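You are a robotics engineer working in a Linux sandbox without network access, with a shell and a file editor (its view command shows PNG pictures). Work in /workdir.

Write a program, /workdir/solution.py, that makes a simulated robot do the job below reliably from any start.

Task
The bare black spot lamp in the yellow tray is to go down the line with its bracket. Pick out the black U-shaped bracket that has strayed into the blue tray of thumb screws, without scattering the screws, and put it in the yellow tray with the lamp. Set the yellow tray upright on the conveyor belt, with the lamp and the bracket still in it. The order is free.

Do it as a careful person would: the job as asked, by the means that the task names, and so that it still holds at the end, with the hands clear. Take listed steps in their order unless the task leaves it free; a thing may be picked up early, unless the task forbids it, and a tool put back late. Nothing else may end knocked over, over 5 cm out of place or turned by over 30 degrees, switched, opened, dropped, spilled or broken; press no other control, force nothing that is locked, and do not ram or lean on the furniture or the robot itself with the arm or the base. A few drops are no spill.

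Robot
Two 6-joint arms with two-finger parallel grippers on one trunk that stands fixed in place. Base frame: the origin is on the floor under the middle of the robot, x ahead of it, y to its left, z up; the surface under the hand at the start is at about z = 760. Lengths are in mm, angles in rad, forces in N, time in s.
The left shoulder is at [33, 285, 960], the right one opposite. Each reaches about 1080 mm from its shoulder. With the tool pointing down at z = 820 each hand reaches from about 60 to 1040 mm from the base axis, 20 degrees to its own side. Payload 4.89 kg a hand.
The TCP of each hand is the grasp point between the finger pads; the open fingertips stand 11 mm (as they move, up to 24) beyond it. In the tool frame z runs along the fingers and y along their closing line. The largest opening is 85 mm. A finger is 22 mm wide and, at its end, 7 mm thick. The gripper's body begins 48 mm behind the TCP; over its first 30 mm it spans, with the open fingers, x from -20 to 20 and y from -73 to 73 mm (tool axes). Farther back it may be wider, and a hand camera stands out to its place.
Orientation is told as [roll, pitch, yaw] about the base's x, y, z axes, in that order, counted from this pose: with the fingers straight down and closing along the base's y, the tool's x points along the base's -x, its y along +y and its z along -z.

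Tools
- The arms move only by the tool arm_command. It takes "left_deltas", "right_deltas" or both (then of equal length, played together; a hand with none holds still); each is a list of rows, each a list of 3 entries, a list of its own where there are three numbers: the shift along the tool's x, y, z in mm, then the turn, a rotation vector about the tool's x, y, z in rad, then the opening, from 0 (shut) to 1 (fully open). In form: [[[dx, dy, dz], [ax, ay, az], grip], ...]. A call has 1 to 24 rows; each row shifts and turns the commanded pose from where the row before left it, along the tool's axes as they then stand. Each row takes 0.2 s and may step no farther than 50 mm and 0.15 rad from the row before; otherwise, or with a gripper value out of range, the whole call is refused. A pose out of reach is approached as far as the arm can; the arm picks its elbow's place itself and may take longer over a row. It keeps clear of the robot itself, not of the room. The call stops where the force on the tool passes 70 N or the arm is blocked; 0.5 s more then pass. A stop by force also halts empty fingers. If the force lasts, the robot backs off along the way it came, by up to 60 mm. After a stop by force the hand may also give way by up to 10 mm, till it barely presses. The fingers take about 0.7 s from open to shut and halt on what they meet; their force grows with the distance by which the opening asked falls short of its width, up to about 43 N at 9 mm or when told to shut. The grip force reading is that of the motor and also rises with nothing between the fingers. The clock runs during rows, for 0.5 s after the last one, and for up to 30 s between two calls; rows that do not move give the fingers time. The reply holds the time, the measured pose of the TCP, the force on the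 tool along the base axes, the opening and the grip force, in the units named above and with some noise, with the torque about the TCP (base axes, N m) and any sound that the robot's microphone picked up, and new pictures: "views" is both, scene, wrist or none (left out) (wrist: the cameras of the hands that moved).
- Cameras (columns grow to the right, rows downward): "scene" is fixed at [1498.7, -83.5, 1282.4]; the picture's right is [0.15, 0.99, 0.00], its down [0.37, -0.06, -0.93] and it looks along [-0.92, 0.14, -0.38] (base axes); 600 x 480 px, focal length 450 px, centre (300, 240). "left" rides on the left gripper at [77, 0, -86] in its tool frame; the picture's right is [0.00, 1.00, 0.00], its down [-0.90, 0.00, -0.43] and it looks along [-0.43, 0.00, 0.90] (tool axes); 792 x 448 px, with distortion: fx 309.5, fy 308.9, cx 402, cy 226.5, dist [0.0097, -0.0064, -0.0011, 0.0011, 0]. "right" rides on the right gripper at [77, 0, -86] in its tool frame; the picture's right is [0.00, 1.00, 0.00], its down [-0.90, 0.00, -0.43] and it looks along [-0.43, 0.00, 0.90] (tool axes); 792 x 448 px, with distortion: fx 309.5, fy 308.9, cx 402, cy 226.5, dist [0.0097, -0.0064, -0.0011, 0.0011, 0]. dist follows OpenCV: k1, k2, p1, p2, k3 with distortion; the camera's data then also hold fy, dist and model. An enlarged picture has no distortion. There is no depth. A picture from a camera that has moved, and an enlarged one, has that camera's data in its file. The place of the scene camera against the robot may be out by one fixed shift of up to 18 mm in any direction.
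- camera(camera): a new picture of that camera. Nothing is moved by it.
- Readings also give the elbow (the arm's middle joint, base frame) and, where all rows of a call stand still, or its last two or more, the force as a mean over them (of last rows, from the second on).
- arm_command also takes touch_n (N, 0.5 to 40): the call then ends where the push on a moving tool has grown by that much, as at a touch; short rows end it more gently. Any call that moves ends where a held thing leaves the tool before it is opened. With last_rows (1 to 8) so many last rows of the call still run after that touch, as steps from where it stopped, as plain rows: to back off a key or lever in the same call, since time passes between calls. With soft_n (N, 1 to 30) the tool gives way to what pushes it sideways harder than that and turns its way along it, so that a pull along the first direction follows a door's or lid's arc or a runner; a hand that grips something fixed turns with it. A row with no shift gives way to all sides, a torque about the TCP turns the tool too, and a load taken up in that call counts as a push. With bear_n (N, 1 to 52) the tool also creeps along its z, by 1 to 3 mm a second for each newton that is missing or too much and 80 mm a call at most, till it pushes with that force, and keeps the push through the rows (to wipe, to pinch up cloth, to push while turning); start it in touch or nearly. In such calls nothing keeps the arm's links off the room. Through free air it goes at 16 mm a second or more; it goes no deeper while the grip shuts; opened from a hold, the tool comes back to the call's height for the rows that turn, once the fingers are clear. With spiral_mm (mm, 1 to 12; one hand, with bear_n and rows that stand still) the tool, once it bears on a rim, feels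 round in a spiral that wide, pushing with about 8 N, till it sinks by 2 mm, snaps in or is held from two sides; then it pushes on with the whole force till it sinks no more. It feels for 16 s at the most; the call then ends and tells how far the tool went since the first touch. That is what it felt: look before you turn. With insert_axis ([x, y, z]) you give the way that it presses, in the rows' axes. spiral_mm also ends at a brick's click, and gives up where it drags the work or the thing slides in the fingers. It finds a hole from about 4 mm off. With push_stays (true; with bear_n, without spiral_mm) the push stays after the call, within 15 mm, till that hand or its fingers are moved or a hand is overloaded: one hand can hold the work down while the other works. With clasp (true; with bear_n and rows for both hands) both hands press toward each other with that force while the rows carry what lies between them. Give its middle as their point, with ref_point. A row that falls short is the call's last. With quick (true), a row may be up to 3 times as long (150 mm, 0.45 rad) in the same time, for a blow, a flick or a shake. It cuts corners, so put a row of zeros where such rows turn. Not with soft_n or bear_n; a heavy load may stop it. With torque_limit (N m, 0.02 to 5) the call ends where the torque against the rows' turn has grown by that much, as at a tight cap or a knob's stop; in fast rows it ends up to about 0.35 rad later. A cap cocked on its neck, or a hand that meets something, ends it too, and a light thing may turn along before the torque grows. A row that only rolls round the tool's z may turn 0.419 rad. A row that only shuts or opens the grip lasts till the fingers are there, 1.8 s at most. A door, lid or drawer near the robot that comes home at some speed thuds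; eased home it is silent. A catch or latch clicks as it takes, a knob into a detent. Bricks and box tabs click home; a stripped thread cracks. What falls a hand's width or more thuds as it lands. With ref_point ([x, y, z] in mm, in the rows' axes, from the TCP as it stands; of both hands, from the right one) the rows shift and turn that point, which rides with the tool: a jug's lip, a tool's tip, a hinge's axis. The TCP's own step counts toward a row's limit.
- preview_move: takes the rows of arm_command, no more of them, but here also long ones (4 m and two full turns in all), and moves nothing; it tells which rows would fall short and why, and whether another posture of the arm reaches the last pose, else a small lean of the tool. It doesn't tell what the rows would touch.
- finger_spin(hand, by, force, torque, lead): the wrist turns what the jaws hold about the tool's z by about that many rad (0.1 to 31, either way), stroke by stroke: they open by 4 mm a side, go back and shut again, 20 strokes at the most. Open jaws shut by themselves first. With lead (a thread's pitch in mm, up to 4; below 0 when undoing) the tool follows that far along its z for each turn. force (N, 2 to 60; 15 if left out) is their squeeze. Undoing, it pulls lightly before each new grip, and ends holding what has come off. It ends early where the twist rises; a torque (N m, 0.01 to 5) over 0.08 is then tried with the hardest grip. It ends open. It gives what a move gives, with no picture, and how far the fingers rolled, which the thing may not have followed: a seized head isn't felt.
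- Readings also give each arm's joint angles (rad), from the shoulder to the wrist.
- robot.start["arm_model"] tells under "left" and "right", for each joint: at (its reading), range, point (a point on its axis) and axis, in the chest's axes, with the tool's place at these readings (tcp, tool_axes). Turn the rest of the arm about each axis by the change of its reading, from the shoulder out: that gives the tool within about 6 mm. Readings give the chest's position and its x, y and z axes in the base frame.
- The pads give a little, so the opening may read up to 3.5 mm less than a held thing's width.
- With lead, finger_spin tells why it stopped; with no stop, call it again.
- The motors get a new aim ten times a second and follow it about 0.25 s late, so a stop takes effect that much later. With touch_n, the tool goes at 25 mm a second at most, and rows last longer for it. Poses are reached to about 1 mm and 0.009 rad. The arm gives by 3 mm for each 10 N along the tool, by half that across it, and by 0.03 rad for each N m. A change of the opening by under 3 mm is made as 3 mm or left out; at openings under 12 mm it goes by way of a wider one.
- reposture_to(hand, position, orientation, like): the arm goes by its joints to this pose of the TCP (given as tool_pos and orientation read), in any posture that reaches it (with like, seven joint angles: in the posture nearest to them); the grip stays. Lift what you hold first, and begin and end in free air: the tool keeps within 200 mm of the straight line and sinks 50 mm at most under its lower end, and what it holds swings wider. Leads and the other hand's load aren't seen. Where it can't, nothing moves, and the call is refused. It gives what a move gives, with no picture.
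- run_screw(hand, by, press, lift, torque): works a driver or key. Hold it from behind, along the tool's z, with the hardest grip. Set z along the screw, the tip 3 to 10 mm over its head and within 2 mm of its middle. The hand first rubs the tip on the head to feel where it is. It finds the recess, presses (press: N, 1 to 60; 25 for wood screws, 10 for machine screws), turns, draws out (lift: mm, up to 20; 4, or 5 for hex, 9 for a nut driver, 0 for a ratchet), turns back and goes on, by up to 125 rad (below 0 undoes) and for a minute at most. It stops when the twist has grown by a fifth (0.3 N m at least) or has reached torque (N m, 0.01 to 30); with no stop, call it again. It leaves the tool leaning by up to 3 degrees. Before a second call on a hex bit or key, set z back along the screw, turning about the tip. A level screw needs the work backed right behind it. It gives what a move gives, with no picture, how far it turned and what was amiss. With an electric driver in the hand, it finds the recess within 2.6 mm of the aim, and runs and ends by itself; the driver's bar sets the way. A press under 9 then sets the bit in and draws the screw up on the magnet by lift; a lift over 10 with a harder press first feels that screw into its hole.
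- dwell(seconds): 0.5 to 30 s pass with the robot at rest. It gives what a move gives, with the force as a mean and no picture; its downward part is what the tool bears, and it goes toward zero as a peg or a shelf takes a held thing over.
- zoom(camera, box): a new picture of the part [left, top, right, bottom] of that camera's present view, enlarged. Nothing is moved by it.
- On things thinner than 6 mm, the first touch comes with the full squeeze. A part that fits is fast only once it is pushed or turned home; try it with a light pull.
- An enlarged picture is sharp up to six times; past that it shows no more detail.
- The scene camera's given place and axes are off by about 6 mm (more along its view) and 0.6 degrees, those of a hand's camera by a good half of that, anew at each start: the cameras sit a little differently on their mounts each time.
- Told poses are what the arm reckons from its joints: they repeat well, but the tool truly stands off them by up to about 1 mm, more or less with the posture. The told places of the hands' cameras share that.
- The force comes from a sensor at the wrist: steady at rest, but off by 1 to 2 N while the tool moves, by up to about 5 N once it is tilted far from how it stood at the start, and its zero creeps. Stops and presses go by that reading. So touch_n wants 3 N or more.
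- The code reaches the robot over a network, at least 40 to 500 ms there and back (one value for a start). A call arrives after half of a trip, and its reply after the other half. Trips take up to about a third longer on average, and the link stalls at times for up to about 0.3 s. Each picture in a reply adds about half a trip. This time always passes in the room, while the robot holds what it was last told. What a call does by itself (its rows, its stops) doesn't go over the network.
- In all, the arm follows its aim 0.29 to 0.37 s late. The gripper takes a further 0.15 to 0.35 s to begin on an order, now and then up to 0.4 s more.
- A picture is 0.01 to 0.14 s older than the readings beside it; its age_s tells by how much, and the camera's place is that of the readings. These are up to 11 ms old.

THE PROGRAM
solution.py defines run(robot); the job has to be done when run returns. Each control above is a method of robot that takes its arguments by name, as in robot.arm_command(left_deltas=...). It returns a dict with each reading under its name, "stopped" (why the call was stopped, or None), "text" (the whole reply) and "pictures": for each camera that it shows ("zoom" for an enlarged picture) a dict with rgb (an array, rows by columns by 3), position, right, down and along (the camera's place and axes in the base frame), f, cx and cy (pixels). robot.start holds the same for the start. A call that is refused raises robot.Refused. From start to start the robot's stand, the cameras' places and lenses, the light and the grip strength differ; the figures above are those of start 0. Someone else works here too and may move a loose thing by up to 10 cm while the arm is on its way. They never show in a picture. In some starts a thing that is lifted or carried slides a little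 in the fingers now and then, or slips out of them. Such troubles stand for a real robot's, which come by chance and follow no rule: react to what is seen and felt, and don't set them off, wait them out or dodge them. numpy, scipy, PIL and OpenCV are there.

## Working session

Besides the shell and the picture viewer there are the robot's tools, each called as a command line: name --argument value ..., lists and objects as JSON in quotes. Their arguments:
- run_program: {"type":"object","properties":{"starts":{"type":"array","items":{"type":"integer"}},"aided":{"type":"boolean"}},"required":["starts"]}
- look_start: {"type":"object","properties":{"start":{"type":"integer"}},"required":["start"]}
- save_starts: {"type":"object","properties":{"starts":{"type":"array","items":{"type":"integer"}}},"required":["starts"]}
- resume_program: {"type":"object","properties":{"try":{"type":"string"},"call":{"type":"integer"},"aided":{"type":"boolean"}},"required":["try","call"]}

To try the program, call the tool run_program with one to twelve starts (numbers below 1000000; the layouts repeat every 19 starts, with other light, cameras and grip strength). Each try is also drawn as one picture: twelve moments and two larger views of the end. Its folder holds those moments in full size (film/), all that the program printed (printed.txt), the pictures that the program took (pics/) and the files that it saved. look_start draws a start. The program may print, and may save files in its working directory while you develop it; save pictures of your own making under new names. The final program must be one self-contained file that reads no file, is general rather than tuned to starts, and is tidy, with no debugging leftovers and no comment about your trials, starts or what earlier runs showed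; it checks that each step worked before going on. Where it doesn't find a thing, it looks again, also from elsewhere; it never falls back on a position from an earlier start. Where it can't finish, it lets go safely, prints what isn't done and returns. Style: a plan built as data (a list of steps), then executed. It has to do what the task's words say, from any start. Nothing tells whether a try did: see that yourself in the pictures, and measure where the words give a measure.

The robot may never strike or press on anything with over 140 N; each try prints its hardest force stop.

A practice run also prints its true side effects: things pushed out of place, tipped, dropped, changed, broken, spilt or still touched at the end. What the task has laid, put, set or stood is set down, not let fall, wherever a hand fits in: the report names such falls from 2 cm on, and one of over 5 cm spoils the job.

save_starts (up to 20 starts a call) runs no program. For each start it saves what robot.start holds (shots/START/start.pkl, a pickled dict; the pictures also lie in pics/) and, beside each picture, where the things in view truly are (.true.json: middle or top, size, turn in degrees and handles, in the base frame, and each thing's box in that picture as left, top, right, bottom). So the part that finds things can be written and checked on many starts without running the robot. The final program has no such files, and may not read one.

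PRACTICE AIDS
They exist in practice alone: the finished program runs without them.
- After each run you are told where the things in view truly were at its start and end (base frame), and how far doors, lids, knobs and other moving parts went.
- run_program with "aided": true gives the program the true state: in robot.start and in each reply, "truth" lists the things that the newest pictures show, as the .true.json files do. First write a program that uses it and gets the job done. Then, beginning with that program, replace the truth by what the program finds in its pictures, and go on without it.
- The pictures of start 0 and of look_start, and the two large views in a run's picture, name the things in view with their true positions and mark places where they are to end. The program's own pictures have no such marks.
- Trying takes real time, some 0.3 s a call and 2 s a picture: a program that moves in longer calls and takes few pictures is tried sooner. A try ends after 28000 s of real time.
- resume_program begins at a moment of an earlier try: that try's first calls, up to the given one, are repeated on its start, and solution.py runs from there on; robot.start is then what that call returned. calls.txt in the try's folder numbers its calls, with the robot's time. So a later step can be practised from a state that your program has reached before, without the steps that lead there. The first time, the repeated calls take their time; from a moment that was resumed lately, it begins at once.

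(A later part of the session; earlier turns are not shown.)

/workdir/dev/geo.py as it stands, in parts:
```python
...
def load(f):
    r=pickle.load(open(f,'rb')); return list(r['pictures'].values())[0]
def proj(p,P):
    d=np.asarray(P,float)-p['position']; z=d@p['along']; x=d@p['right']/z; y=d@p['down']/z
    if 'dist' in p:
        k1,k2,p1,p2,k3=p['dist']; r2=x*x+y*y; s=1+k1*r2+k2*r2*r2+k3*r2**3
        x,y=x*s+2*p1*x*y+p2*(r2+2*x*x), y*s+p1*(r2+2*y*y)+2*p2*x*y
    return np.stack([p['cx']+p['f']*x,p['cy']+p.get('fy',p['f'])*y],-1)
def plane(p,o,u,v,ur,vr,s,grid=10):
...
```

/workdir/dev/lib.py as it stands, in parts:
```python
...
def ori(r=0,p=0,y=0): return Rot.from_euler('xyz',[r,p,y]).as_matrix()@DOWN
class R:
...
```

```bash
cd /workdir; for s in 1 3 4 6 8; do echo == $s; sed -n '/^right grip 0 /,$p' runs/006_start$s/log.txt | tac | sed '/^right grip 0 /q' | tac | grep -v "spot lamp\|reserve" | sed -e 's/right go \[[^]]*\]//' | cut -c1-150 | head -9; done; for s in 1 2 3 4 5 6 7 8; do echo == $s; grep "lifted reserve\|carried reserve\|set reserve" runs/006_start$s/log.txt | head -3 | cut -c1-90| sed 's/reserve lamp bracket//' | tr '\n' ' '; echo; done
```

```text
== 1
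right grip 0 t 38.4 [569.2, -472.4, 811.5] [0.147, 0.0, -0.002] F [-0.8, 0.1, 1.2] M [-0.19, 0.16, -0.03] gap 8.4 19.7 None
 t 40.6 [570.7, -474.2, 902.0] [0.15, 0.002, -0.002] F [0.1, 0.0, -4.0] M [-0.21, 0.01, -0.03] gap 9.2 20.1 None
    up pass tray [582.0, -376.0, 857.0] -90.0 12 [807.0, 907.0]
 t 44.0 [703.5, -339.1, 902.9] [0.156, 0.002, -0.002] F [-0.1, -0.1, -3.9] M [-0.21, -0.04, -0.02] gap 9.2 19.4 None
    mid pass tray [715.0, -240.0, 858.0] -90.0 12 [808.0, 908.0]
 t 47.2 [839.9, -212.5, 907.4] [0.136, -0.003, 0.016] F [8.5, -18.7, 4.4] M [-0.48, 0.09, 0.55] gap 15.2 19.6 None
    over pass tray [819.0, -117.0, 859.0] -72.0 14 [798.0, 921.0]
 t 49.5 [838.5, -204.3, 829.5] [0.171, -0.009, 0.0] F [8.9, -21.5, 8.9] M [0.3, 0.21, 0.59] gap 21.6 19.7 None
    low pass tray [793.0, -108.0, 812.0] -60.0 14 [755.0, 869.0]
== 3
right grip 0 t 33.3 [619.9, -423.5, 812.2] [0.147, 0.004, -0.002] F [0.6, -0.4, 1.1] M [-0.03, -0.12, 0.07] gap 8.3 24.7 None
 t 35.4 [620.4, -422.8, 901.7] [0.148, -0.002, -0.002] F [0.8, -0.3, -2.8] M [-0.15, 0.1, 0.01] gap 9.6 24.9 None
    up pass tray [631.0, -325.0, 855.0] -90.0 13 [804.0, 907.0]
 t 38.1 [752.8, -288.3, 902.8] [0.154, -0.002, 0.007] F [-0.3, -0.1, -2.8] M [-0.22, -0.06, -0.01] gap 9.6 25.0 None
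    mid pass tray [763.0, -190.0, 857.0] -90.0 13 [805.0, 908.0]
 t 40.9 [887.3, -155.6, 901.3] [0.146, 0.0, -0.002] F [0.5, -0.3, -2.5] M [-0.28, 0.08, 0.02] gap 9.6 24.6 None
    over pass tray [896.0, -57.0, 853.0] -89.0 13 [799.0, 908.0]
 t 42.6 [887.6, -155.9, 827.4] [0.166, 0.003, -0.004] F [0.9, -1.3, -0.7] M [0.02, 0.09, 0.0] gap 9.0 25.1 None
    low pass tray [898.0, -51.0, 795.0] -90.0 5 [759.0, 831.0]
== 4
right grip 0 t 39.6 [569.7, -473.0, 811.8] [0.147, 0.004, -0.002] F [0.5, -0.2, 1.1] M [-0.15, -0.01, -0.06] gap 8.4 36.7 None
 t 41.9 [569.5, -473.4, 901.4] [0.145, 0.003, -0.005] F [-1.1, -1.6, -1.2] M [-0.09, -0.2, -0.07] gap 9.9 36.8 None
    up pass tray [579.0, -386.0, 826.0] -90.0 24 [755.0, 897.0]
 t 45.0 [703.0, -340.2, 903.5] [0.154, 0.002, 0.011] F [-1.4, -7.3, 2.3] M [-0.22, 0.13, 0.34] gap 9.9 36.7 None
    mid pass tray [711.0, -251.0, 831.0] -89.0 23 [762.0, 899.0]
 t 48.2 [839.8, -214.7, 908.8] [0.126, -0.01, 0.019] F [1.8, -26.0, 12.1] M [-0.91, -0.01, 0.99] gap 12.5 36.5 None
    over pass tray [840.0, -130.0, 829.0] -84.0 27 [755.0, 904.0]
 t 50.5 [837.4, -201.2, 822.5] [0.162, -0.007, -0.021] F [3.0, -23.0, 2.0] M [-0.32, -0.28, 0.33] gap 8.7 36.9 None
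    low pass tray [848.0, -95.0, 789.0] -91.0 1 [760.0, 818.0]
== 6
right grip 0 t 37.0 [620.2, -422.4, 811.4] [0.147, 0.0, 0.009] F [0.8, 0.0, 1.5] M [-0.2, 0.27, -0.01] gap 8.4 30.9 None
 t 39.2 [620.2, -423.1, 902.0] [0.141, 0.002, -0.003] F [0.1, 0.5, -2.6] M [-0.4, 0.02, -0.01] gap 9.9 31.2 None
    up pass tray [630.0, -333.0, 832.0] -90.0 22 [765.0, 899.0]
 t 42.0 [753.6, -291.1, 904.2] [0.152, 0.0, 0.003] F [-0.2, -5.4, -0.5] M [-0.44, 0.12, 0.23] gap 9.9 30.7 None
    mid pass tray [763.0, -201.0, 835.0] -90.0 22 [768.0, 901.0]
 t 44.9 [889.8, -163.4, 908.3] [0.133, -0.01, 0.019] F [1.7, -21.6, 8.1] M [-0.97, -0.17, 0.86] gap 13.3 31.2 None
    over pass tray [891.0, -78.0, 830.0] -84.0 27 [755.0, 905.0]
 t 46.9 [884.7, -143.8, 821.6] [0.18, 0.009, -0.024] F [-0.1, 0.7, -0.6] M [-0.1, -0.15, 0.03] gap 8.7 30.4 None
    low pass tray [896.0, -37.0, 789.0] -91.0 1 [760.0, 818.0]
== 8
right grip 0 t 35.2 [569.6, -423.2, 811.5] [0.148, 0.0, 0.002] F [-1.9, -0.1, 1.1] M [-0.09, -0.2, 0.05] gap 8.4 22.4 None
 t 37.3 [570.8, -423.6, 903.1] [0.145, 0.0, 0.002] F [-0.6, 0.2, -3.5] M [-0.25, -0.07, -0.02] gap 9.2 23.2 None
    up pass tray [581.0, -325.0, 857.0] -90.0 12 [807.0, 908.0]
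 t 40.1 [703.5, -288.9, 902.3] [0.157, 0.002, 0.002] F [-0.3, -0.5, -2.4] M [-0.18, -0.05, -0.02] gap 9.2 22.7 None
    mid pass tray [714.0, -190.0, 858.0] -90.0 12 [808.0, 908.0]
 t 42.9 [837.6, -155.4, 901.7] [0.15, 0.004, -0.002] F [-0.4, -0.5, -2.2] M [-0.26, -0.03, -0.01] gap 9.5 23.0 None
    over pass tray [847.0, -57.0, 856.0] -90.0 13 [802.0, 909.0]
 t 44.7 [837.0, -154.8, 826.7] [0.159, -0.002, -0.004] F [-0.9, -0.6, 0.2] M [-0.14, -0.15, -0.06] gap 8.7 22.2 None
    low pass tray [848.0, -51.0, 795.0] -90.0 5 [759.0, 831.0]
== 1
    lifted  [510.0, 180.0, 877.0] -90.0 1 [849.0, 906.0]     carried  [620.0, -367.0, 872.0] -90.0 0 [844.0, 901.0]     set  [622.0, -368.0, 792.0] -90.0 0 [764.0, 821.0] 
== 2
    lifted  [511.0, 231.0, 878.0] -90.0 0 [850.0, 907.0]     carried  [623.0, -318.0, 876.0] -90.0 0 [848.0, 905.0]     set  [623.0, -317.0, 792.0] -90.0 1 [764.0, 821.0] 
== 3
    lifted  [560.0, 231.0, 878.0] -90.0 1 [850.0, 906.0]     carried  [670.0, -318.0, 877.0] -90.0 0 [848.0, 905.0]     set  [673.0, -317.0, 792.0] -90.0 0 [764.0, 821.0] 
== 4
    lifted  [510.0, 179.0, 877.0] -90.0 0 [849.0, 905.0]     carried  [621.0, -368.0, 871.0] -90.0 0 [843.0, 900.0]     set  [621.0, -368.0, 792.0] -90.0 0 [764.0, 821.0] 
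== 5
    lifted  [510.0, 230.0, 877.0] -90.0 0 [849.0, 906.0]     carried  [622.0, -318.0, 873.0] -90.0 0 [844.0, 901.0]     set  [623.0, -318.0, 792.0] -90.0 0 [764.0, 821.0] 
== 6
    lifted  [559.0, 229.0, 877.0] -90.0 0 [849.0, 905.0]     carried  [673.0, -317.0, 875.0] -90.0 0 [846.0, 903.0]     set  [671.0, -318.0, 792.0] -90.0 0 [764.0, 821.0] 
== 7
    lifted  [510.0, 180.0, 874.0] -90.0 1 [845.0, 902.0]     carried  [623.0, -368.0, 871.0] -90.0 1 [842.0, 899.0]     set  [622.0, -367.0, 792.0] -90.0 1 [764.0, 821.0] 
== 8
    lifted  [510.0, 231.0, 878.0] -90.0 0 [849.0, 906.0]     carried  [624.0, -318.0, 878.0] -90.0 0 [849.0, 906.0]     set  [623.0, -318.0, 792.0] -90.0 0 [764.0, 821.0] 
```

```bash
cd /workdir; for s in 1 2 3 4 5 6 7 8; do echo == $s $(grep -E "(survey|look|above|down) reserve" runs/006_start$s/log.txt | head -4| grep -o "\[[^]]*\] -[0-9.]*" | sort -u) '|' $(grep -E "(survey|carried|released|above|down) pass" runs/006_start$s/log.txt | grep -o "\[[^]]*\] -[0-9.]*" | sort -u) $(grep -m1 "grip 0 t" runs/006_start$s/log.txt | grep -o "gap.*"); done; python3 - <<'E'
import sys,glob; sys.path.insert(0,'dev')
from geo import *
d='runs/006_start3/'
p=load(d+'p01_right.pkl'); q=load(d+'p02_right.pkl')
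a=plane(p,[0,0,825],[0,1,0],[1,0,0],(-500,450),(380,1050),0.8,50)
b=plane(q,[0,0,760],[0,1,0],[1,0,0],(-500,450),(380,1050),0.8,50)
top=np.hstack([p['rgb'][:,:760,::-1],q['rgb'][:,:760,::-1]])
ims=[load(d+f)['rgb'][:,16:776,::-1] for f in ['p03_right.pkl','p04_right.pkl','p05_right.pkl','p07_right.pkl']]
cv2.imwrite('pics/a.jpg',np.vstack([top,np.hstack([a,b]),np.hstack(ims[:2]),np.hstack(ims[2:])]))
E
```

```text
== 1 [510.0, 180.0, 792.0] -90.0 | [580.0, -368.0, 787.0] -90.0 gap 1.2 12.8 None
== 2 [510.0, 230.0, 792.0] -90.0 | [580.0, -318.0, 787.0] -90.0 gap 1.3 34.2 None
== 3 [560.0, 230.0, 792.0] -90.0 | [630.0, -318.0, 787.0] -90.0 gap 1.3 18.8 None
== 4 [510.0, 180.0, 792.0] -90.0 | [580.0, -368.0, 787.0] -90.0 gap 1.1 30.6 None
== 5 [510.0, 230.0, 792.0] -90.0 | [580.0, -318.0, 787.0] -90.0 gap 1.0 36.4 None
== 6 [560.0, 230.0, 792.0] -90.0 | [630.0, -318.0, 787.0] -90.0 gap 1.2 24.3 None
== 7 [510.0, 180.0, 792.0] -90.0 | [580.0, -368.0, 787.0] -90.0 gap 1.4 25.9 None
== 8 [510.0, 230.0, 792.0] -90.0 | [580.0, -318.0, 787.0] -90.0 gap 1.1 16.2 None
```

View /workdir/pics/a.jpg

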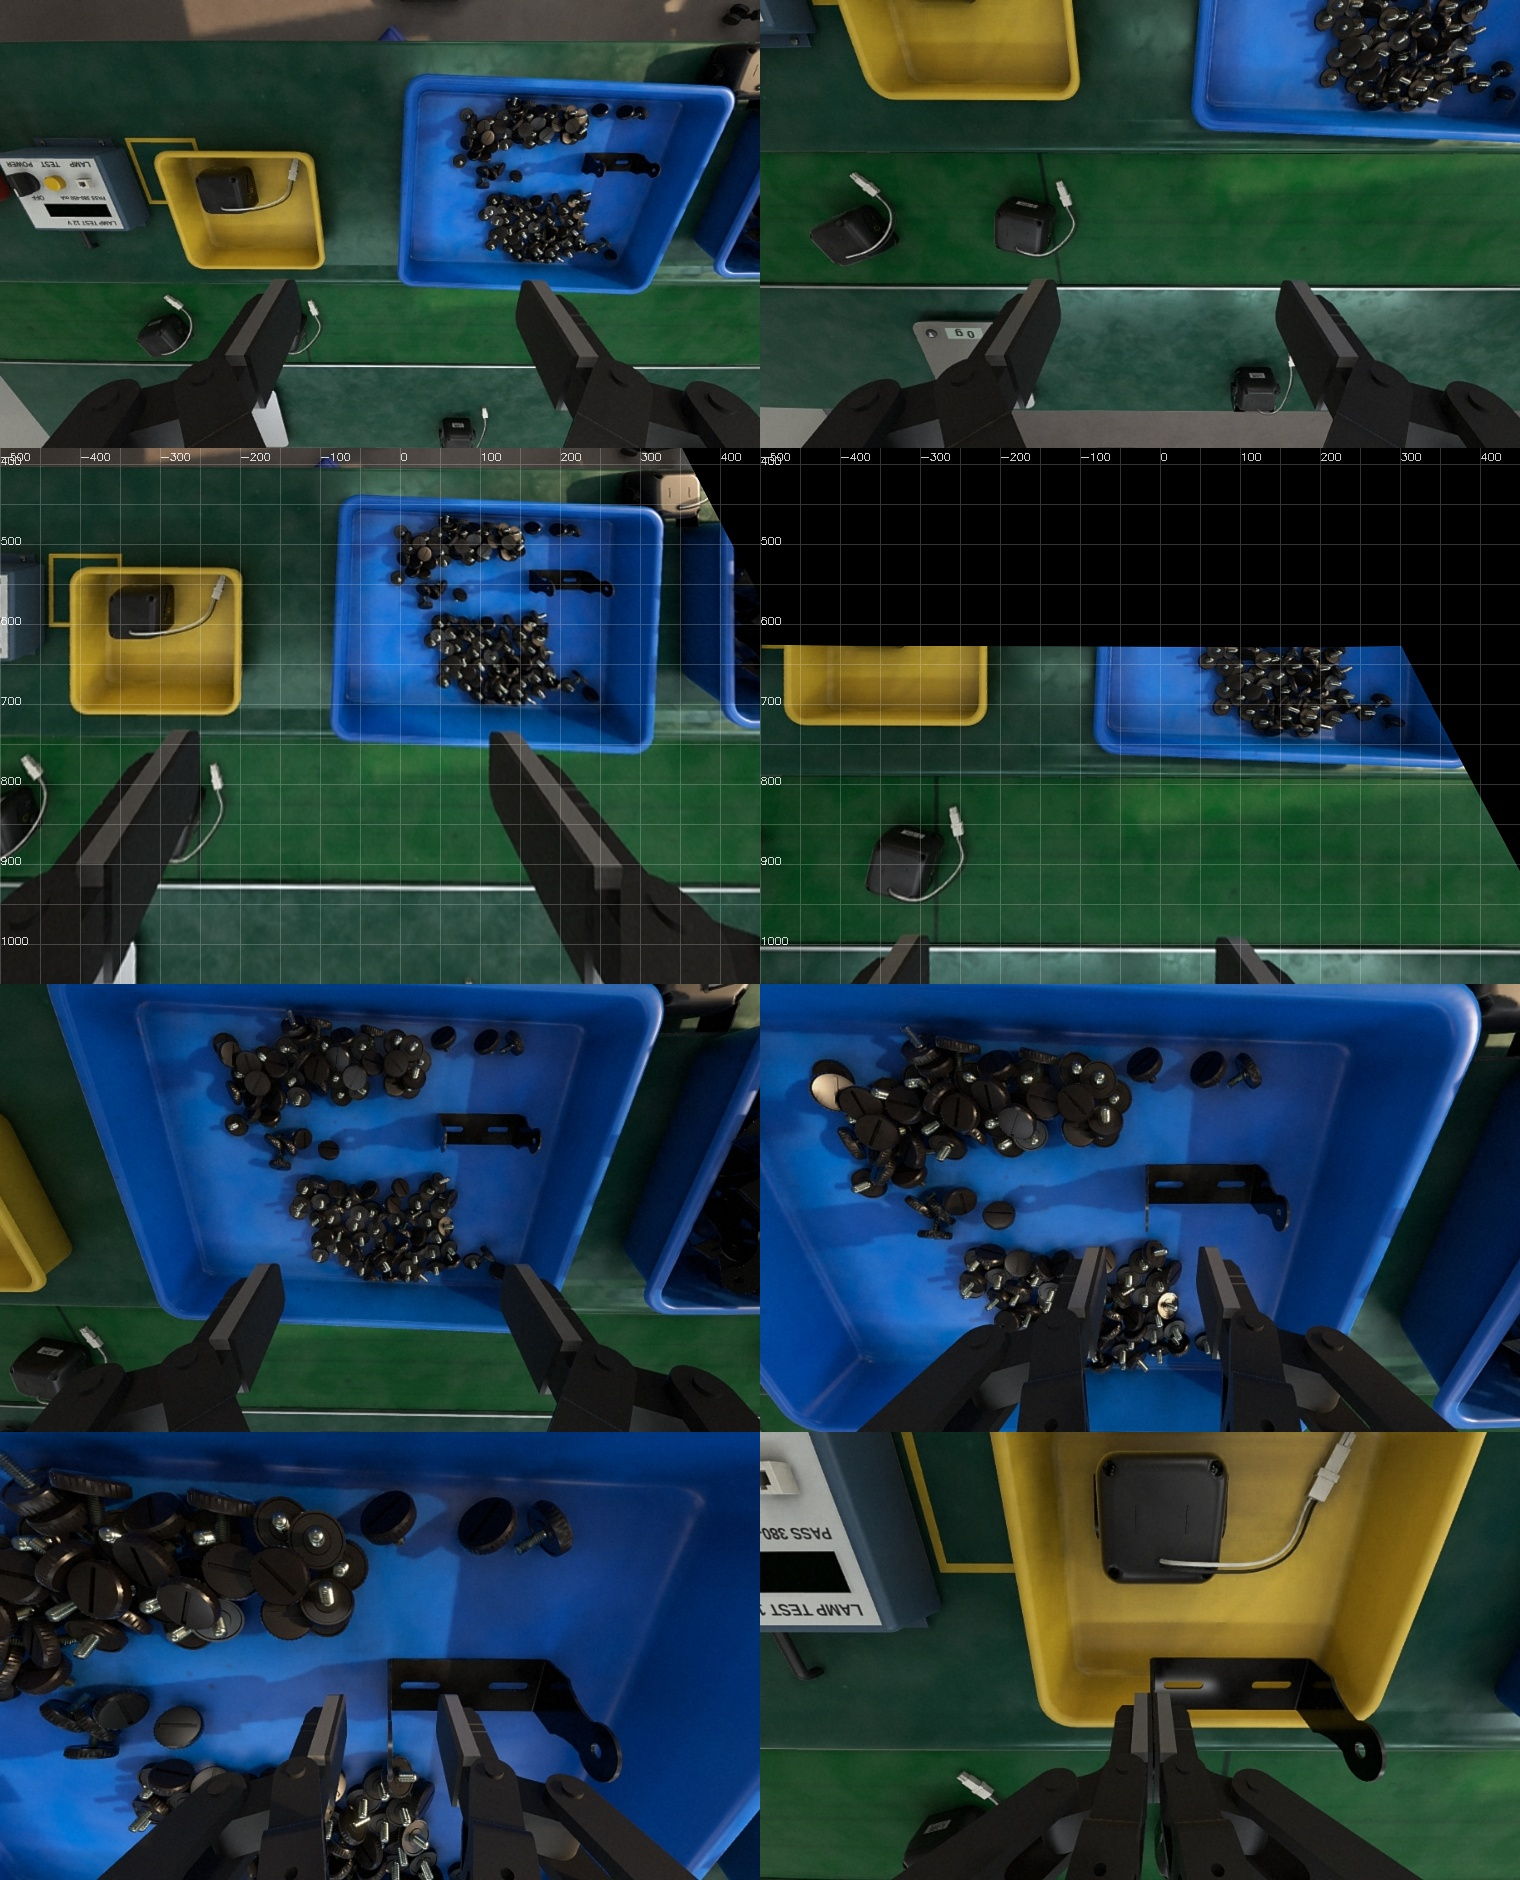

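```bash
cd /workdir; python3 - <<'E'
import sys,glob,json; sys.path.insert(0,'dev')
from geo import *
from lib import ori
np.set_printoptions(precision=2,suppress=True,linewidth=200)
for s in range(19):
    st=pickle.load(open(f'shots/{s}/start.pkl','rb'))
    T={t['name']:t for c in ['left','right'] for t in json.load(open(f'shots/{s}/pics/000_{c}.true.json'))['things']}
    off=np.array(T['conveyor belt']['centre'])-[897,400,730]
    h='right'; p=st['pictures'][h]; R=ori(*st[h+'_orientation'])
    def col(P):
        u,v=proj(p,np.array(P)+off).astype(int)
        if not(3<u<788 and 3<v<444): return '-'
        return np.median(p['rgb'][v-2:v+3,u-2:u+3].reshape(-1,3),0).astype(int)
    print(s,R.T@(p['position']-st[h+'_tool_pos']),R.T@p['along'],'belt',col([830,-180,760]),'mat',col([700,-150,760]),'blue',col([650,-20,764]),'yel',col([660,-290,764]),'lamp',col([595,-350,812]))
E
```

```text
0 [ 76.73  -0.2  -85.65] [-0.43 -0.    0.9 ] belt [42 89 53] mat [56 88 72] blue [ 42 119 208] yel [191 162  73] lamp [44 44 42]
1 [ 76.7   0.2 -85.6] [-0.43 -0.    0.9 ] belt [45 93 56] mat [63 95 80] blue [ 30 120 214] yel [193 160  66] lamp [37 37 35]
2 [ 76.77  -0.1  -85.55] [-0.43 -0.    0.9 ] belt [39 89 53] mat [35 65 52] blue [ 37 116 209] yel [178 153  55] lamp [30 31 29]
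3 [ 76.7   -0.18 -86.2 ] [-0.43 -0.    0.9 ] belt [37 80 49] mat [53 83 72] blue [ 33 112 202] yel [178 150  67] lamp [42 42 42]
4 [ 76.53  -0.2  -85.65] [-0.43  0.    0.9 ] belt [31 74 42] mat [29 55 43] blue [ 50 108 183] yel [165 136  48] lamp [33 31 29]
5 [ 76.5   0.  -85.3] [-0.43 -0.    0.9 ] belt [39 87 51] mat [34 64 52] blue [ 36 116 206] yel [181 155  64] lamp [35 35 33]
6 [ 76.5    0.39 -85.7 ] [-0.43 -0.    0.9 ] belt [33 77 45] mat [33 60 49] blue [ 34 103 184] yel [169 144  61] lamp [39 38 37]
7 [ 76.8  -0.1 -85.6] [-0.43  0.    0.9 ] belt [42 95 57] mat [36 70 56] blue [ 45 132 233] yel [204 173  67] lamp [36 36 34]
8 [ 76.8   0.5 -85.8] [-0.43 -0.    0.9 ] belt [38 84 49] mat [32 60 48] blue [ 45 117 210] yel [179 149  58] lamp [35 35 33]
9 [ 76.8   0.2 -85.8] [-0.43  0.    0.9 ] belt [39 81 44] mat [34 59 44] blue [ 59 116 193] yel [194 151  53] lamp [40 36 32]
10 [ 77.2    0.32 -85.8 ] [-0.43  0.    0.9 ] belt [40 83 47] mat [41 66 52] blue [ 39 105 184] yel [180 143  52] lamp [37 34 31]
11 [ 77.1   0.1 -85.6] [-0.43 -0.    0.9 ] belt [42 92 57] mat [46 78 65] blue [ 31 124 226] yel [195 165  72] lamp [46 46 45]
12 [ 77.03   0.02 -85.75] [-0.43 -0.    0.9 ] belt [43 90 54] mat [63 93 78] blue [ 38 111 197] yel [184 152  60] lamp [35 34 32]
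13 [ 76.7  -0.2 -85.8] [-0.43 -0.    0.9 ] belt [36 83 51] mat [29 60 50] blue [ 39 105 189] yel [163 144  61] lamp [31 32 31]
14 [ 76.67   0.   -85.65] [-0.43 -0.    0.9 ] belt [29 75 42] mat [30 56 46] blue [ 76 122 198] yel [166 141  54] lamp -
15 [ 76.73   0.1  -85.65] [-0.43  0.    0.9 ] belt [36 85 53] mat [42 74 64] blue [ 35 115 215] yel [167 146  60] lamp [30 31 31]
16 [ 76.81   0.1  -85.48] [-0.43  0.    0.9 ] belt [31 71 38] mat [27 50 39] blue [ 32  98 171] yel [157 126  46] lamp [33 31 29]
17 [ 76.6   0.  -85.5] [-0.43  0.    0.9 ] belt [44 92 57] mat [60 91 77] blue [ 35 118 214] yel [194 162  68] lamp [40 40 38]
18 [ 77.03  -0.07 -85.66] [-0.43  0.    0.9 ] belt [34 80 47] mat [29 58 47] blue [ 39 117 209] yel [173 147  57] lamp [44 44 44]
```

```bash
cd /workdir; cat > dev/part1.py <<'E'
"""Puts the stray bracket into the yellow tray and sets that tray on the conveyor belt.

The right hand picks the bracket and stands it beside the lamp; then both hands carry the tray by
two opposite walls. Things are found by fitting their outlines to the pictures of the hand cameras.
The job is the list PLAN. Every step checks its own result; after a setback the hands let go safely
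and the plan starts over with fresh looks, leaving out what is already done.

Lengths are in mm and angles in rad. A pose is a 4 x 4 matrix in the base frame.
"""
from collections import namedtuple
from itertools import product

import cv2
import numpy as np
from scipy.spatial.transform import Rotation

# ------------------------------------------------------------------------------------ dimensions

BENCH_Z = 760.0                          # top of the bench and of the belt
FLOOR_Z = BENCH_Z + 4.0                  # floor of a tray that stands on them
BELT_WIDTH = 210.0

TRAY_RIM = np.array([95.0, 110.0])       # half sizes of the yellow tray: at its rim,
TRAY_FOOT = np.array([80.0, 95.0])       # and at its foot
TRAY_HEIGHT = 55.0
TRAY_LIP = 9.0                           # width of the rolled rim
WALL_SLOPE = 0.15                        # outward lean of its walls

BRACKET_LENGTH, BRACKET_WIDTH, SHEET = 76.0, 29.0, 1.5

FULL_OPENING = 85.0
FINGERTIP = 24.0                         # how far the shut fingertips stand beyond the TCP
WRIST = 242.0                            # from the TCP back to the wrist's centre
REACH = 900.0                            # from the shoulder to the wrist's centre, elbow still bent
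CAMERA = np.array([77.0, 0.0, -86.0])    # a hand camera's place in the tool frame

HANDS = ("left", "right")
UP = np.array([0.0, 0.0, 1.0])
FINGERS_DOWN = np.diag([-1.0, 1.0, -1.0])


class Setback(Exception):
    """A step did not have the effect that it should have."""


# -------------------------------------------------------------------------------------- geometry

def make_pose(position=(0.0, 0.0, 0.0), axes=np.eye(3)):
    pose = np.eye(4)
    pose[:3, :3], pose[:3, 3] = axes, position
    return pose


def turn(roll=0.0, pitch=0.0, yaw=0.0):
    return Rotation.from_euler("xyz", [roll, pitch, yaw]).as_matrix()


def hand_pose(position, roll=0.0, pitch=0.0, yaw=0.0):
    return make_pose(position, turn(roll, pitch, yaw) @ FINGERS_DOWN)


def shifted(pose, shift):
    return make_pose(pose[:3, 3] + shift, pose[:3, :3])


def at_height(pose, z):
    return shifted(pose, UP * (z - pose[2, 3]))


def backed_off(pose, distance):
    return shifted(pose, -distance * pose[:3, 2])


def placed(pose, points):
    return np.asarray(points, float) @ pose[:3, :3].T + pose[:3, 3]


def inverse(pose):
    return np.linalg.inv(pose)


def rotation_between(a, b):
    return Rotation.from_matrix(a[:3, :3].T @ b[:3, :3]).as_rotvec()


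def apart(a, b):
    """The distance and the angle between two poses."""
    return np.linalg.norm(a[:3, 3] - b[:3, 3]), np.linalg.norm(rotation_between(a, b))


def between(a, b, share):
    axes = a[:3, :3] @ Rotation.from_rotvec(share * rotation_between(a, b)).as_matrix()
    return make_pose(a[:3, 3] + share * (b[:3, 3] - a[:3, 3]), axes)


def heading(pose):
    return np.arctan2(pose[1, 0], pose[0, 0])


def tilt(pose):
    return np.arccos(np.clip(abs(pose[2, 2]), 0.0, 1.0))


def grid(xs, ys, z):
    x, y = np.meshgrid(xs, ys, indexing="ij")
    return np.stack([x, y, np.full(x.shape, float(z))], axis=-1)


def rounded_rectangle(half, radius, z):
    arcs = [np.array([sx, sy]) * (half - radius) + radius * np.array([np.cos(a), np.sin(a)])
            for quarter, (sx, sy) in enumerate([(1, 1), (-1, 1), (-1, -1), (1, -1)])
            for a in (quarter + np.linspace(0.0, 1.0, 5)) * np.pi / 2]
    return np.column_stack([arcs, np.full(len(arcs), z)])


# ---------------------------------------------------------------------------------------- shapes

def bracket_plates():
    """The web and the two legs: x runs along the web, y across it and z up the legs."""
    x, y = BRACKET_LENGTH / 2, BRACKET_WIDTH / 2
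    web = np.array([[-x, -y, SHEET / 2], [x, -y, SHEET / 2], [x, y, SHEET / 2], [-x, y, SHEET / 2]])
    edge = [(y, 0.0), (y, 17.0), (10.5, 24.0), (8.0, 33.0)]
    edge += [(11.0 * np.cos(a), 45.0 + 11.0 * np.sin(a)) for a in np.linspace(-0.75, 1.35, 6)]
    outline = edge + [(-across, up) for across, up in reversed(edge)]
    legs = [np.array([(side * (x - SHEET / 2), across, up) for across, up in outline])
            for side in (-1, 1)]
    return [web] + legs


def bracket_probes():
    """Points on the bracket and points just beside it, for a quick first search."""
    on = [(x, y, 0.0) for x in (-34, -9, 0, 9, 34) for y in (-10, 10)]
    off = [(x, y, 0.0) for x in (-30, -10, 10, 30) for y in (-21, 21)]
    for x in (-37, 37):
        on += [(x, y, z) for y, z in ((-9, 12), (9, 12), (0, 22), (0, 33), (-6, 47), (6, 47))]
        off += [(x, y, z) for y, z in ((-16, 32), (16, 32), (-17, 48), (17, 48), (0, 63))]
    off += [(0, 0, 45), (-15, 0, 45), (15, 0, 45)]
    return np.array(on, float), np.array(off, float)


BRACKET_PLATES = bracket_plates()
BRACKET_POINTS = np.vstack(BRACKET_PLATES)
BRACKET_PROBES = bracket_probes()
BRACKET_MIDDLE = np.array([0.0, 0.0, 14.0])
# How the bracket can rest: on its web, on its edge, on a leg. Axes, height of the web's middle,
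# and the turn about the vertical after which it looks the same.
BRACKET_RESTS = [(np.eye(3), 0.0, np.pi),
                 (turn(roll=np.pi / 2), BRACKET_WIDTH / 2, 2 * np.pi),
                 (turn(pitch=np.pi / 2), BRACKET_LENGTH / 2, 2 * np.pi)]

TRAY_POINTS = np.vstack([rounded_rectangle(TRAY_RIM - 2.0, 21.0, TRAY_HEIGHT),
                         rounded_rectangle(TRAY_RIM, 23.0, TRAY_HEIGHT - 5.0),
                         rounded_rectangle(TRAY_FOOT, 12.0, 0.0)])


def finger_points(side, gap):
    """The corners of one finger with its links, in the tool frame."""
    tip, pad = FINGERTIP - 13.0 * (gap / FULL_OPENING) ** 2, gap / 2
    section = [(11, pad, tip), (11, pad + 7, tip), (12, pad, tip - 45), (14, pad + 22, tip - 38),
               (20, 45 + pad * 0.7, -58), (20, 0, -62)]
    return np.array([(sx * x, side * y, z) for x, y, z in section for sx in (-1, 1)], float)


# -------------------------------------------------------------------------------------- pictures

def ramp(values, low, high):
    return np.clip((values - low) / (high - low), 0.0, 1.0).astype(np.float32)


def disc(diameter):
    size = 2 * int(diameter / 2) + 1
    return cv2.getStructuringElement(cv2.MORPH_ELLIPSE, (size, size))


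def hull(pixels):
    return cv2.convexHull(pixels.astype(np.float32))[:, 0]


class View:
    """One picture of a hand camera, as maps from 0 to 1 of the colours that matter."""

    def __init__(self, picture, tool, gap):
        self.camera = picture
        self.position = np.asarray(picture["position"], float)
        self.axes = np.array([picture["right"], picture["down"], picture["along"]], float)
        rgb = cv2.GaussianBlur(picture["rgb"].astype(np.float32), (0, 0), 0.7)
        red, green, blue = cv2.split(rgb)
        bright = rgb.max(axis=2)
        lit = ramp(bright, 18.0, 30.0)
        self.yellow = lit * ramp((np.minimum(red * 1.05, green * 1.3) - blue) / (bright + 5), 0.25, 0.45) \
            * ramp(red / (green + 1), 0.85, 1.0) * ramp(green / (red + 1), 0.45, 0.6)
        self.blue = ramp(bright, 45.0, 75.0) * ramp((blue - np.maximum(red, green)) / (bright + 5), 0.1, 0.25)
        self.green = ramp((green - np.maximum(red, 0.9 * blue)) / (bright + 5), 0.08, 0.16)
        self.lush = self.green * (green - blue) / (bright + 5)
        # Black things are much darker than their surroundings, or grey where they glint.
        around = cv2.morphologyEx(cv2.medianBlur(bright.astype(np.uint8), 15), cv2.MORPH_CLOSE,
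                                  np.ones((91, 91), np.uint8)).astype(np.float32)
        dark = ramp(bright / np.minimum(around + 1, 130.0), 0.62, 0.36)
        grey = ramp((bright - rgb.min(axis=2)) / (bright + 5), 0.26, 0.14) * ramp(bright, 190.0, 150.0)
        self.black = np.maximum(dark, grey)
        self.clear = np.ones(bright.shape, np.float32)
        for side in (-1, 1):
            self.cover(placed(tool, finger_points(side, gap)), margin=14)

    def cover(self, points, margin):
        """Marks the part of the picture that a thing in front hides."""
        outline = np.round(hull(self.project(points))).astype(np.int32)
        cv2.fillConvexPoly(self.clear, outline, 0.0)
        cv2.polylines(self.clear, [outline], True, 0.0, 2 * margin)

    def project(self, points):
        local = (points - self.position) @ self.axes.T
        depth = np.maximum(local[..., 2], 10.0)
        x, y = np.clip(local[..., 0] / depth, -2.0, 2.0), np.clip(local[..., 1] / depth, -2.0, 2.0)
        k1, k2, p1, p2, k3 = self.camera.get("dist", np.zeros(5))
        r2 = np.minimum(x * x + y * y, 3.0)
        radial = 1 + r2 * (k1 + r2 * (k2 + r2 * k3))
        x, y = (x * radial + 2 * p1 * x * y + p2 * (r2 + 2 * x * x),
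                y * radial + 2 * p2 * x * y + p1 * (r2 + 2 * y * y))
        fx = self.camera["f"]
        return np.stack([self.camera["cx"] - 0.5 + fx * x,
                         self.camera["cy"] - 0.5 + self.camera.get("fy", fx) * y], axis=-1)

    def pixels_per_mm(self, point):
        return self.camera["f"] / max((point - self.position) @ self.axes[2], 50.0)

    def sample(self, image, points):
        """The image's values at a 2-d array of points; 0 where the point cannot be seen."""
        pixels = self.project(points).astype(np.float32)
        return cv2.remap(image * self.clear, pixels, None, cv2.INTER_LINEAR)

    def contrast(self, image, polygons, band, solid):
        """How much higher the image is inside the polygons than in a band around them."""
        corners = np.vstack(polygons)
        size = 2 * int(np.clip(band, 1, 40)) + 1
        low = np.floor(corners.min(axis=0)).astype(int) - size
        high = np.ceil(corners.max(axis=0)).astype(int) + size
        start, end = np.maximum(low, 0), np.minimum(high, image.shape[::-1])
        if np.any(end <= start) or np.prod(high - low) > 4 * image.size:
            return 0.0
        shape = np.zeros((high - low)[::-1], np.uint8)
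        for polygon in polygons:
            cv2.fillPoly(shape, [np.round((polygon - low) * 16).astype(np.int32)], 255, cv2.LINE_AA, 4)
        shape = shape.astype(np.float32)
        edge = shape - cv2.blur(shape, (size, size))
        window = np.s_[start[1]:end[1], start[0]:end[0]]
        part = np.s_[start[1] - low[1]:end[1] - low[1], start[0] - low[0]:end[0] - low[0]]
        means = []
        for weight in (np.maximum(edge, 0) + solid * shape, np.maximum(-edge, 0)):
            seen = weight[part] * self.clear[window]
            if seen.sum() < 0.3 * weight.sum():
                return 0.0
            means.append(float((seen * image[window]).sum() / seen.sum()))
        return means[0] - means[1]


# --------------------------------------------------------------------------------------- finding

Fit = namedtuple("Fit", "score pose")
LEVEL, FREE = (0, 1, 5), (0, 1, 2, 3, 4, 5)      # a fit's freedoms: x, y, z and turns about them


def climb(score, pose, freedoms, step, lever, finest=0.4):
    """Shifts and turns a pose, in ever smaller steps, for as long as its score grows."""
    ways = [np.eye(6)[i] for i in freedoms]
    if freedoms == FREE:
        ways += [(np.eye(6)[i] + sign * np.eye(6)[j]) * 0.7
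                 for i, j in ((0, 2), (1, 2), (0, 4), (1, 3), (2, 3), (2, 4)) for sign in (-1, 1)]
    best = Fit(score(pose), pose)
    while step >= finest:
        before = best.score
        for way, sign in product(ways, (-step, step)):
            spin = Rotation.from_rotvec(sign * way[3:] / lever).as_matrix()
            trial = make_pose(best.pose[:3, 3] + sign * way[:3], spin @ best.pose[:3, :3])
            best = max(best, Fit(score(trial), trial), key=lambda fit: fit.score)
        if best.score < before + 0.002:
            step /= 2
    return best


def best_fit(fits):
    return max(fits, key=lambda fit: fit.score, default=Fit(0.0, None))


def bracket_score(views, pose, band=4.0):
    plates = [placed(pose, plate) for plate in BRACKET_PLATES]
    sunk = max(0.0, BENCH_Z - 6.0 - min(plate[:, 2].min() for plate in plates))
    return np.mean([view.contrast(view.black, [view.project(plate) for plate in plates],
                                  band * view.pixels_per_mm(pose[:3, 3]), solid=0.3)
                    for view in views]) - 0.02 * sunk


def fit_bracket(views, pose, freedoms=LEVEL):
    pose = climb(lambda p: bracket_score(views, p, 8.0), pose, freedoms, 4.0, 40.0, finest=2.0).pose
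    return climb(lambda p: bracket_score(views, p), pose, freedoms, 2.0, 40.0)


def bracket_guesses(views, places, count):
    """The likeliest resting poses with the web's middle over one of the given places."""
    on, off = BRACKET_PROBES
    maps = [cv2.GaussianBlur(view.black, (0, 0), 1.5) for view in views]
    guesses = []
    for axes, height, period in BRACKET_RESTS:
        found = []
        for yaw in np.arange(0.0, period, np.pi / 12):
            rest = make_pose(UP * height, turn(yaw=yaw) @ axes)
            points = places[:, None] + placed(rest, np.vstack([on, off]))
            values = sum(view.sample(image, points) for view, image in zip(views, maps))
            scores = values[:, :len(on)].mean(axis=1) - values[:, len(on):].mean(axis=1)
            for _ in range(3):
                index = scores.argmax()
                pose = shifted(rest, places[index])
                found.append(Fit(bracket_score(views, pose, 8.0), pose))
                scores[np.linalg.norm(places - places[index], axis=1) < 20.0] = -len(views)
        guesses += sorted(found, key=lambda fit: -fit.score)[:count]
    return guesses


def search_bracket(views, area):
    """The best fit of the bracket over an area, given as an array of points at floor height."""
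    view = views[-1]
    places = area[view.sample(cv2.dilate(view.black, disc(15)), area[:, None])[:, 0] > 0.5] \
        if len(area) else area
    if not len(places):
        return Fit(0.0, None)
    fits = [fit_bracket(views, guess.pose) for guess in bracket_guesses(views, places, 4)]
    best = best_fit(fits)
    if len(views) > 1 and best.score < BRACKET_SURE:
        fits.sort(key=lambda fit: -fit.score)
        leaning = best_fit(fit_bracket(views, fit.pose, FREE) for fit in fits[:6])
        if leaning.score > best.score + 0.08:
            return leaning
    return best


BRACKET_SURE = 0.72


def area_around(point, radius):
    steps = np.arange(-radius, radius + 1.0, 4.0)
    area = grid(point[0] + steps, point[1] + steps, FLOOR_Z).reshape(-1, 3)
    return area[np.linalg.norm(area[:, :2] - point[:2], axis=1) <= radius]


def bench_grid(z, spacing):
    return grid(np.arange(200.0, 1200.0, spacing), np.arange(-800.0, 800.0, spacing), z)


def screw_tray_area(view):
    """The inside of the blue tray whose floor shows; a tray heaped with parts has no such area."""
    points = bench_grid(FLOOR_Z, 4.0)
    blue = cv2.blur(view.sample(view.blue, points), (45, 45))
    seen = cv2.blur(view.sample(view.clear, points), (45, 45))
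    count, labels, stats, _ = cv2.connectedComponentsWithStats((blue > 0.36 * seen + 0.02).astype(np.uint8))
    if count < 2:
        return np.empty((0, 3))
    inside = np.zeros(labels.shape, np.uint8)
    largest = labels == 1 + stats[1:, cv2.CC_STAT_AREA].argmax()
    cv2.fillConvexPoly(inside, cv2.convexHull(cv2.findNonZero(largest.astype(np.uint8))), 1)
    return points[inside > 0]


def tray_score(views, pose, band=4.0):
    points = placed(pose, TRAY_POINTS)
    return np.mean([view.contrast(view.yellow, [hull(view.project(points))],
                                  band * view.pixels_per_mm(pose[:3, 3]), solid=0.0) for view in views])


def fit_tray(views, pose, freedoms=LEVEL):
    pose = climb(lambda p: tray_score(views, p, 14.0), pose, freedoms, 6.0, 110.0, finest=3.0).pose
    return climb(lambda p: tray_score(views, p), pose, freedoms, 2.0, 110.0)


def search_tray(view):
    """The best fit of the yellow tray, standing level, to the largest yellow patch."""
    points = bench_grid(BENCH_Z + TRAY_HEIGHT, 2.0)
    yellow = cv2.morphologyEx((view.sample(view.yellow, points) > 0.5).astype(np.uint8),
                              cv2.MORPH_OPEN, disc(6))
    count, labels, stats, _ = cv2.connectedComponentsWithStats(yellow)
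    fits = []
    for label in 1 + np.argsort(-stats[1:, cv2.CC_STAT_AREA])[:2]:
        if stats[label, cv2.CC_STAT_AREA] > 1500:
            middle, _, degrees = cv2.minAreaRect(points[labels == label][:, :2].astype(np.float32))
            for yaw in np.radians([degrees, degrees - 90.0]):
                fits.append(fit_tray([view], make_pose([*middle, BENCH_Z], turn(yaw=yaw))))
    return best_fit(fits)


def search_belt(view):
    """The belt's frame: origin on its middle line, y along it. It is a lusher green than the mat."""
    green = (view.green > 0.5) & (view.clear > 0)
    if green.sum() < 5000:
        return Fit(0.0, None)
    level, _ = cv2.threshold((255 * np.clip(view.lush[green], 0, 1)).astype(np.uint8), 0, 255, cv2.THRESH_OTSU)
    lush = (255 * view.lush > level).astype(np.float32) * green
    across, width, band = np.arange(300.0, 1300.0, 2.0), int(BELT_WIDTH / 2), 10
    fits = []
    for yaw in np.radians(np.arange(-20.0, 20.1, 0.5)):
        frame = make_pose(UP * BENCH_Z, turn(yaw=yaw))
        points = placed(frame, grid(across, np.arange(-600.0, 600.0, 8.0), 0.0))
        share = view.sample(lush, points).sum(axis=1) / (view.sample(green.astype(np.float32), points).sum(axis=1) + 3)
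        kernel = np.r_[-np.ones(band), np.ones(band), np.full(width - 2 * band, 0.1), np.ones(band), -np.ones(band)]
        scores = np.convolve(share, kernel / kernel[kernel > 0].sum(), "same")
        fits.append(Fit(scores.max(), frame @ make_pose([across[scores.argmax()], 0.0, 0.0])))
    return best_fit(fits)
E
cat > dev/t1.py <<'E'
import sys,glob,json,time,pickle; sys.path.insert(0,'dev')
from part1 import *
np.set_printoptions(precision=1,suppress=True,linewidth=200)
def mk(p):
    ax=np.array([p['right'],p['down'],p['along']]).T
    tc=np.array([[0,1,0],[-.902,0,-.431],[-.431,0,.902]]).T
    R=ax@tc.T
    return make_pose(p['position']-R@CAMERA,R)
def view(f,gap=85):
    r=pickle.load(open(f,'rb')); p=list(r['pictures'].values())[0]
    t=r.get('truth'); t=t['things'] if isinstance(t,dict) else t
    return View(p,mk(p),gap),{x['name']:x for x in (t or [])}
def maps(v):
    a=np.dstack([v.blue,v.black,v.yellow])*255*(0.4+0.6*v.clear[...,None])
    return np.hstack([(v.camera['rgb'][:,:,::-1]*(0.5+0.5*v.clear[...,None])+60*(1-v.clear[...,None])).clip(0,255),a]).astype(np.uint8)
if __name__=='__main__':
    for s in range(1,9):
        d=f'runs/006_start{s}/'
        t0=time.time(); v,T=view(d+'p01_right.pkl'); B=np.array(T['reserve lamp bracket']['centre'])-[0,0,28]; Y=np.array(T['pass tray']['centre'])-[0,0,27]
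        f=search_tray(v); t1=time.time()
        b=search_bracket([v],screw_tray_area(v)); t2=time.time()
        v2,_=view(d+'p02_right.pkl'); e=search_belt(v2); e1=search_belt(v); t3=time.time()
        v3,_=view(d+'p03_right.pkl'); b3=search_bracket([v3],area_around(B,130))
        b4=fit_bracket([view(d+'p04_right.pkl',38)[0]],b3.pose); b5=fit_bracket([view(d+'p05_right.pkl',38)[0]],b3.pose)
        print(s,'tray %.2f'%f.score,f.pose[:2,3]-Y[:2],'%.3f'%heading(f.pose),'belt %.2f %.2f'%(e.score,e1.score),e.pose[0,3]-T['conveyor belt']['centre'][0],e1.pose[0,3]-T['conveyor belt']['centre'][0],'%.3f'%heading(e.pose),*['| %.2f %s %.2f'%(x.score,(x.pose[:3,3]-B)[:2],heading(x.pose)) for x in (b,b3,b4,b5)],'t %.1f %.1f %.1f'%(t1-t0,t2-t1,t3-t2))
    cv2.imwrite('pics/a.jpg',np.vstack([maps(view('runs/006_start4/p01_right.pkl')[0]),maps(view('runs/006_start6/p05_right.pkl',38)[0]),maps(view('runs/006_start2/p07_right.pkl',1)[0])]))
E
python3 dev/t1.py
```

```text
1 tray 0.63 [-2.2 -3.1] -0.013 belt 0.93 0.90 0.9677107584171836 2.9676346045455375 -0.009 | 0.76 [ 4. -4.] 1.57 | 0.71 [ 1.5 -3. ] 1.57 | 0.77 [ 0.5 -2. ] 1.55 | 0.84 [ 0. -2.] 1.55 t 0.7 2.3 2.4
2 tray 0.44 [-1. -6.] 0.009 belt 0.90 0.89 1.0 5.0 0.000 | 0.78 [0.  5.5] 1.61 | 0.77 [0.5 2.5] 1.57 | 0.77 [1.5 1.5] 1.57 | 0.60 [2.5 3.5] 1.55 t 0.4 2.1 2.5
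3 tray 0.84 [-4.  5.] 0.000 belt 0.92 0.87 -1.0 -3.034040780630903 0.000 | 0.79 [-0.5  4. ] 1.57 | 0.79 [-1.  3.] 1.57 | 0.85 [-0.5  2. ] 1.57 | 0.84 [0.5 1.5] 1.57 t 0.2 1.7 2.3
4 tray 0.43 [ 0.  -3.5] 0.005 belt 0.89 0.90 0.9677107584171836 5.0 0.009 | 0.80 [-1.  3.] 1.57 | 0.78 [0.  1.5] 1.58 | 0.79 [0.5 0.5] 1.58 | 0.60 [ 1.  -1.5] 1.58 t 0.3 1.8 2.3
5 tray 0.83 [4. 2.] -0.009 belt 0.95 0.89 5.0 5.0 0.000 | 0.73 [ 6.  -3.5] 1.62 | 0.70 [ 4.5 -3.5] 1.60 | 0.78 [ 3.5 -3.5] 1.57 | 0.80 [ 3. -3.] 1.55 t 0.4 2.2 2.5
6 tray 0.60 [-2.  3.] 0.009 belt 0.92 0.86 -1.0 -1.0 0.000 | 0.76 [-2.   5.5] 1.62 | 0.77 [-2.  2.] 1.60 | 0.83 [-2.  1.] 1.58 | 0.79 [-1.5  1.5] 1.57 t 0.4 2.0 2.4
7 tray 0.89 [5. 4.] 0.005 belt 0.94 0.88 5.0 5.0 0.000 | 0.73 [ 5.  -4.5] 1.56 | 0.67 [ 6.  -2.5] 1.61 | 0.76 [ 4.5 -2. ] 1.58 | 0.74 [ 3.  -2.5] 1.56 t 0.3 2.0 2.5
8 tray 0.66 [-1.  0.] 0.005 belt 0.94 0.88 1.0 1.0 0.000 | 0.83 [0.5 2.5] 1.57 | 0.77 [1. 0.] 1.57 | 0.84 [ 1.5 -1.5] 1.58 | 0.77 [ 1.5 -1. ] 1.56 t 0.3 2.0 2.3
```

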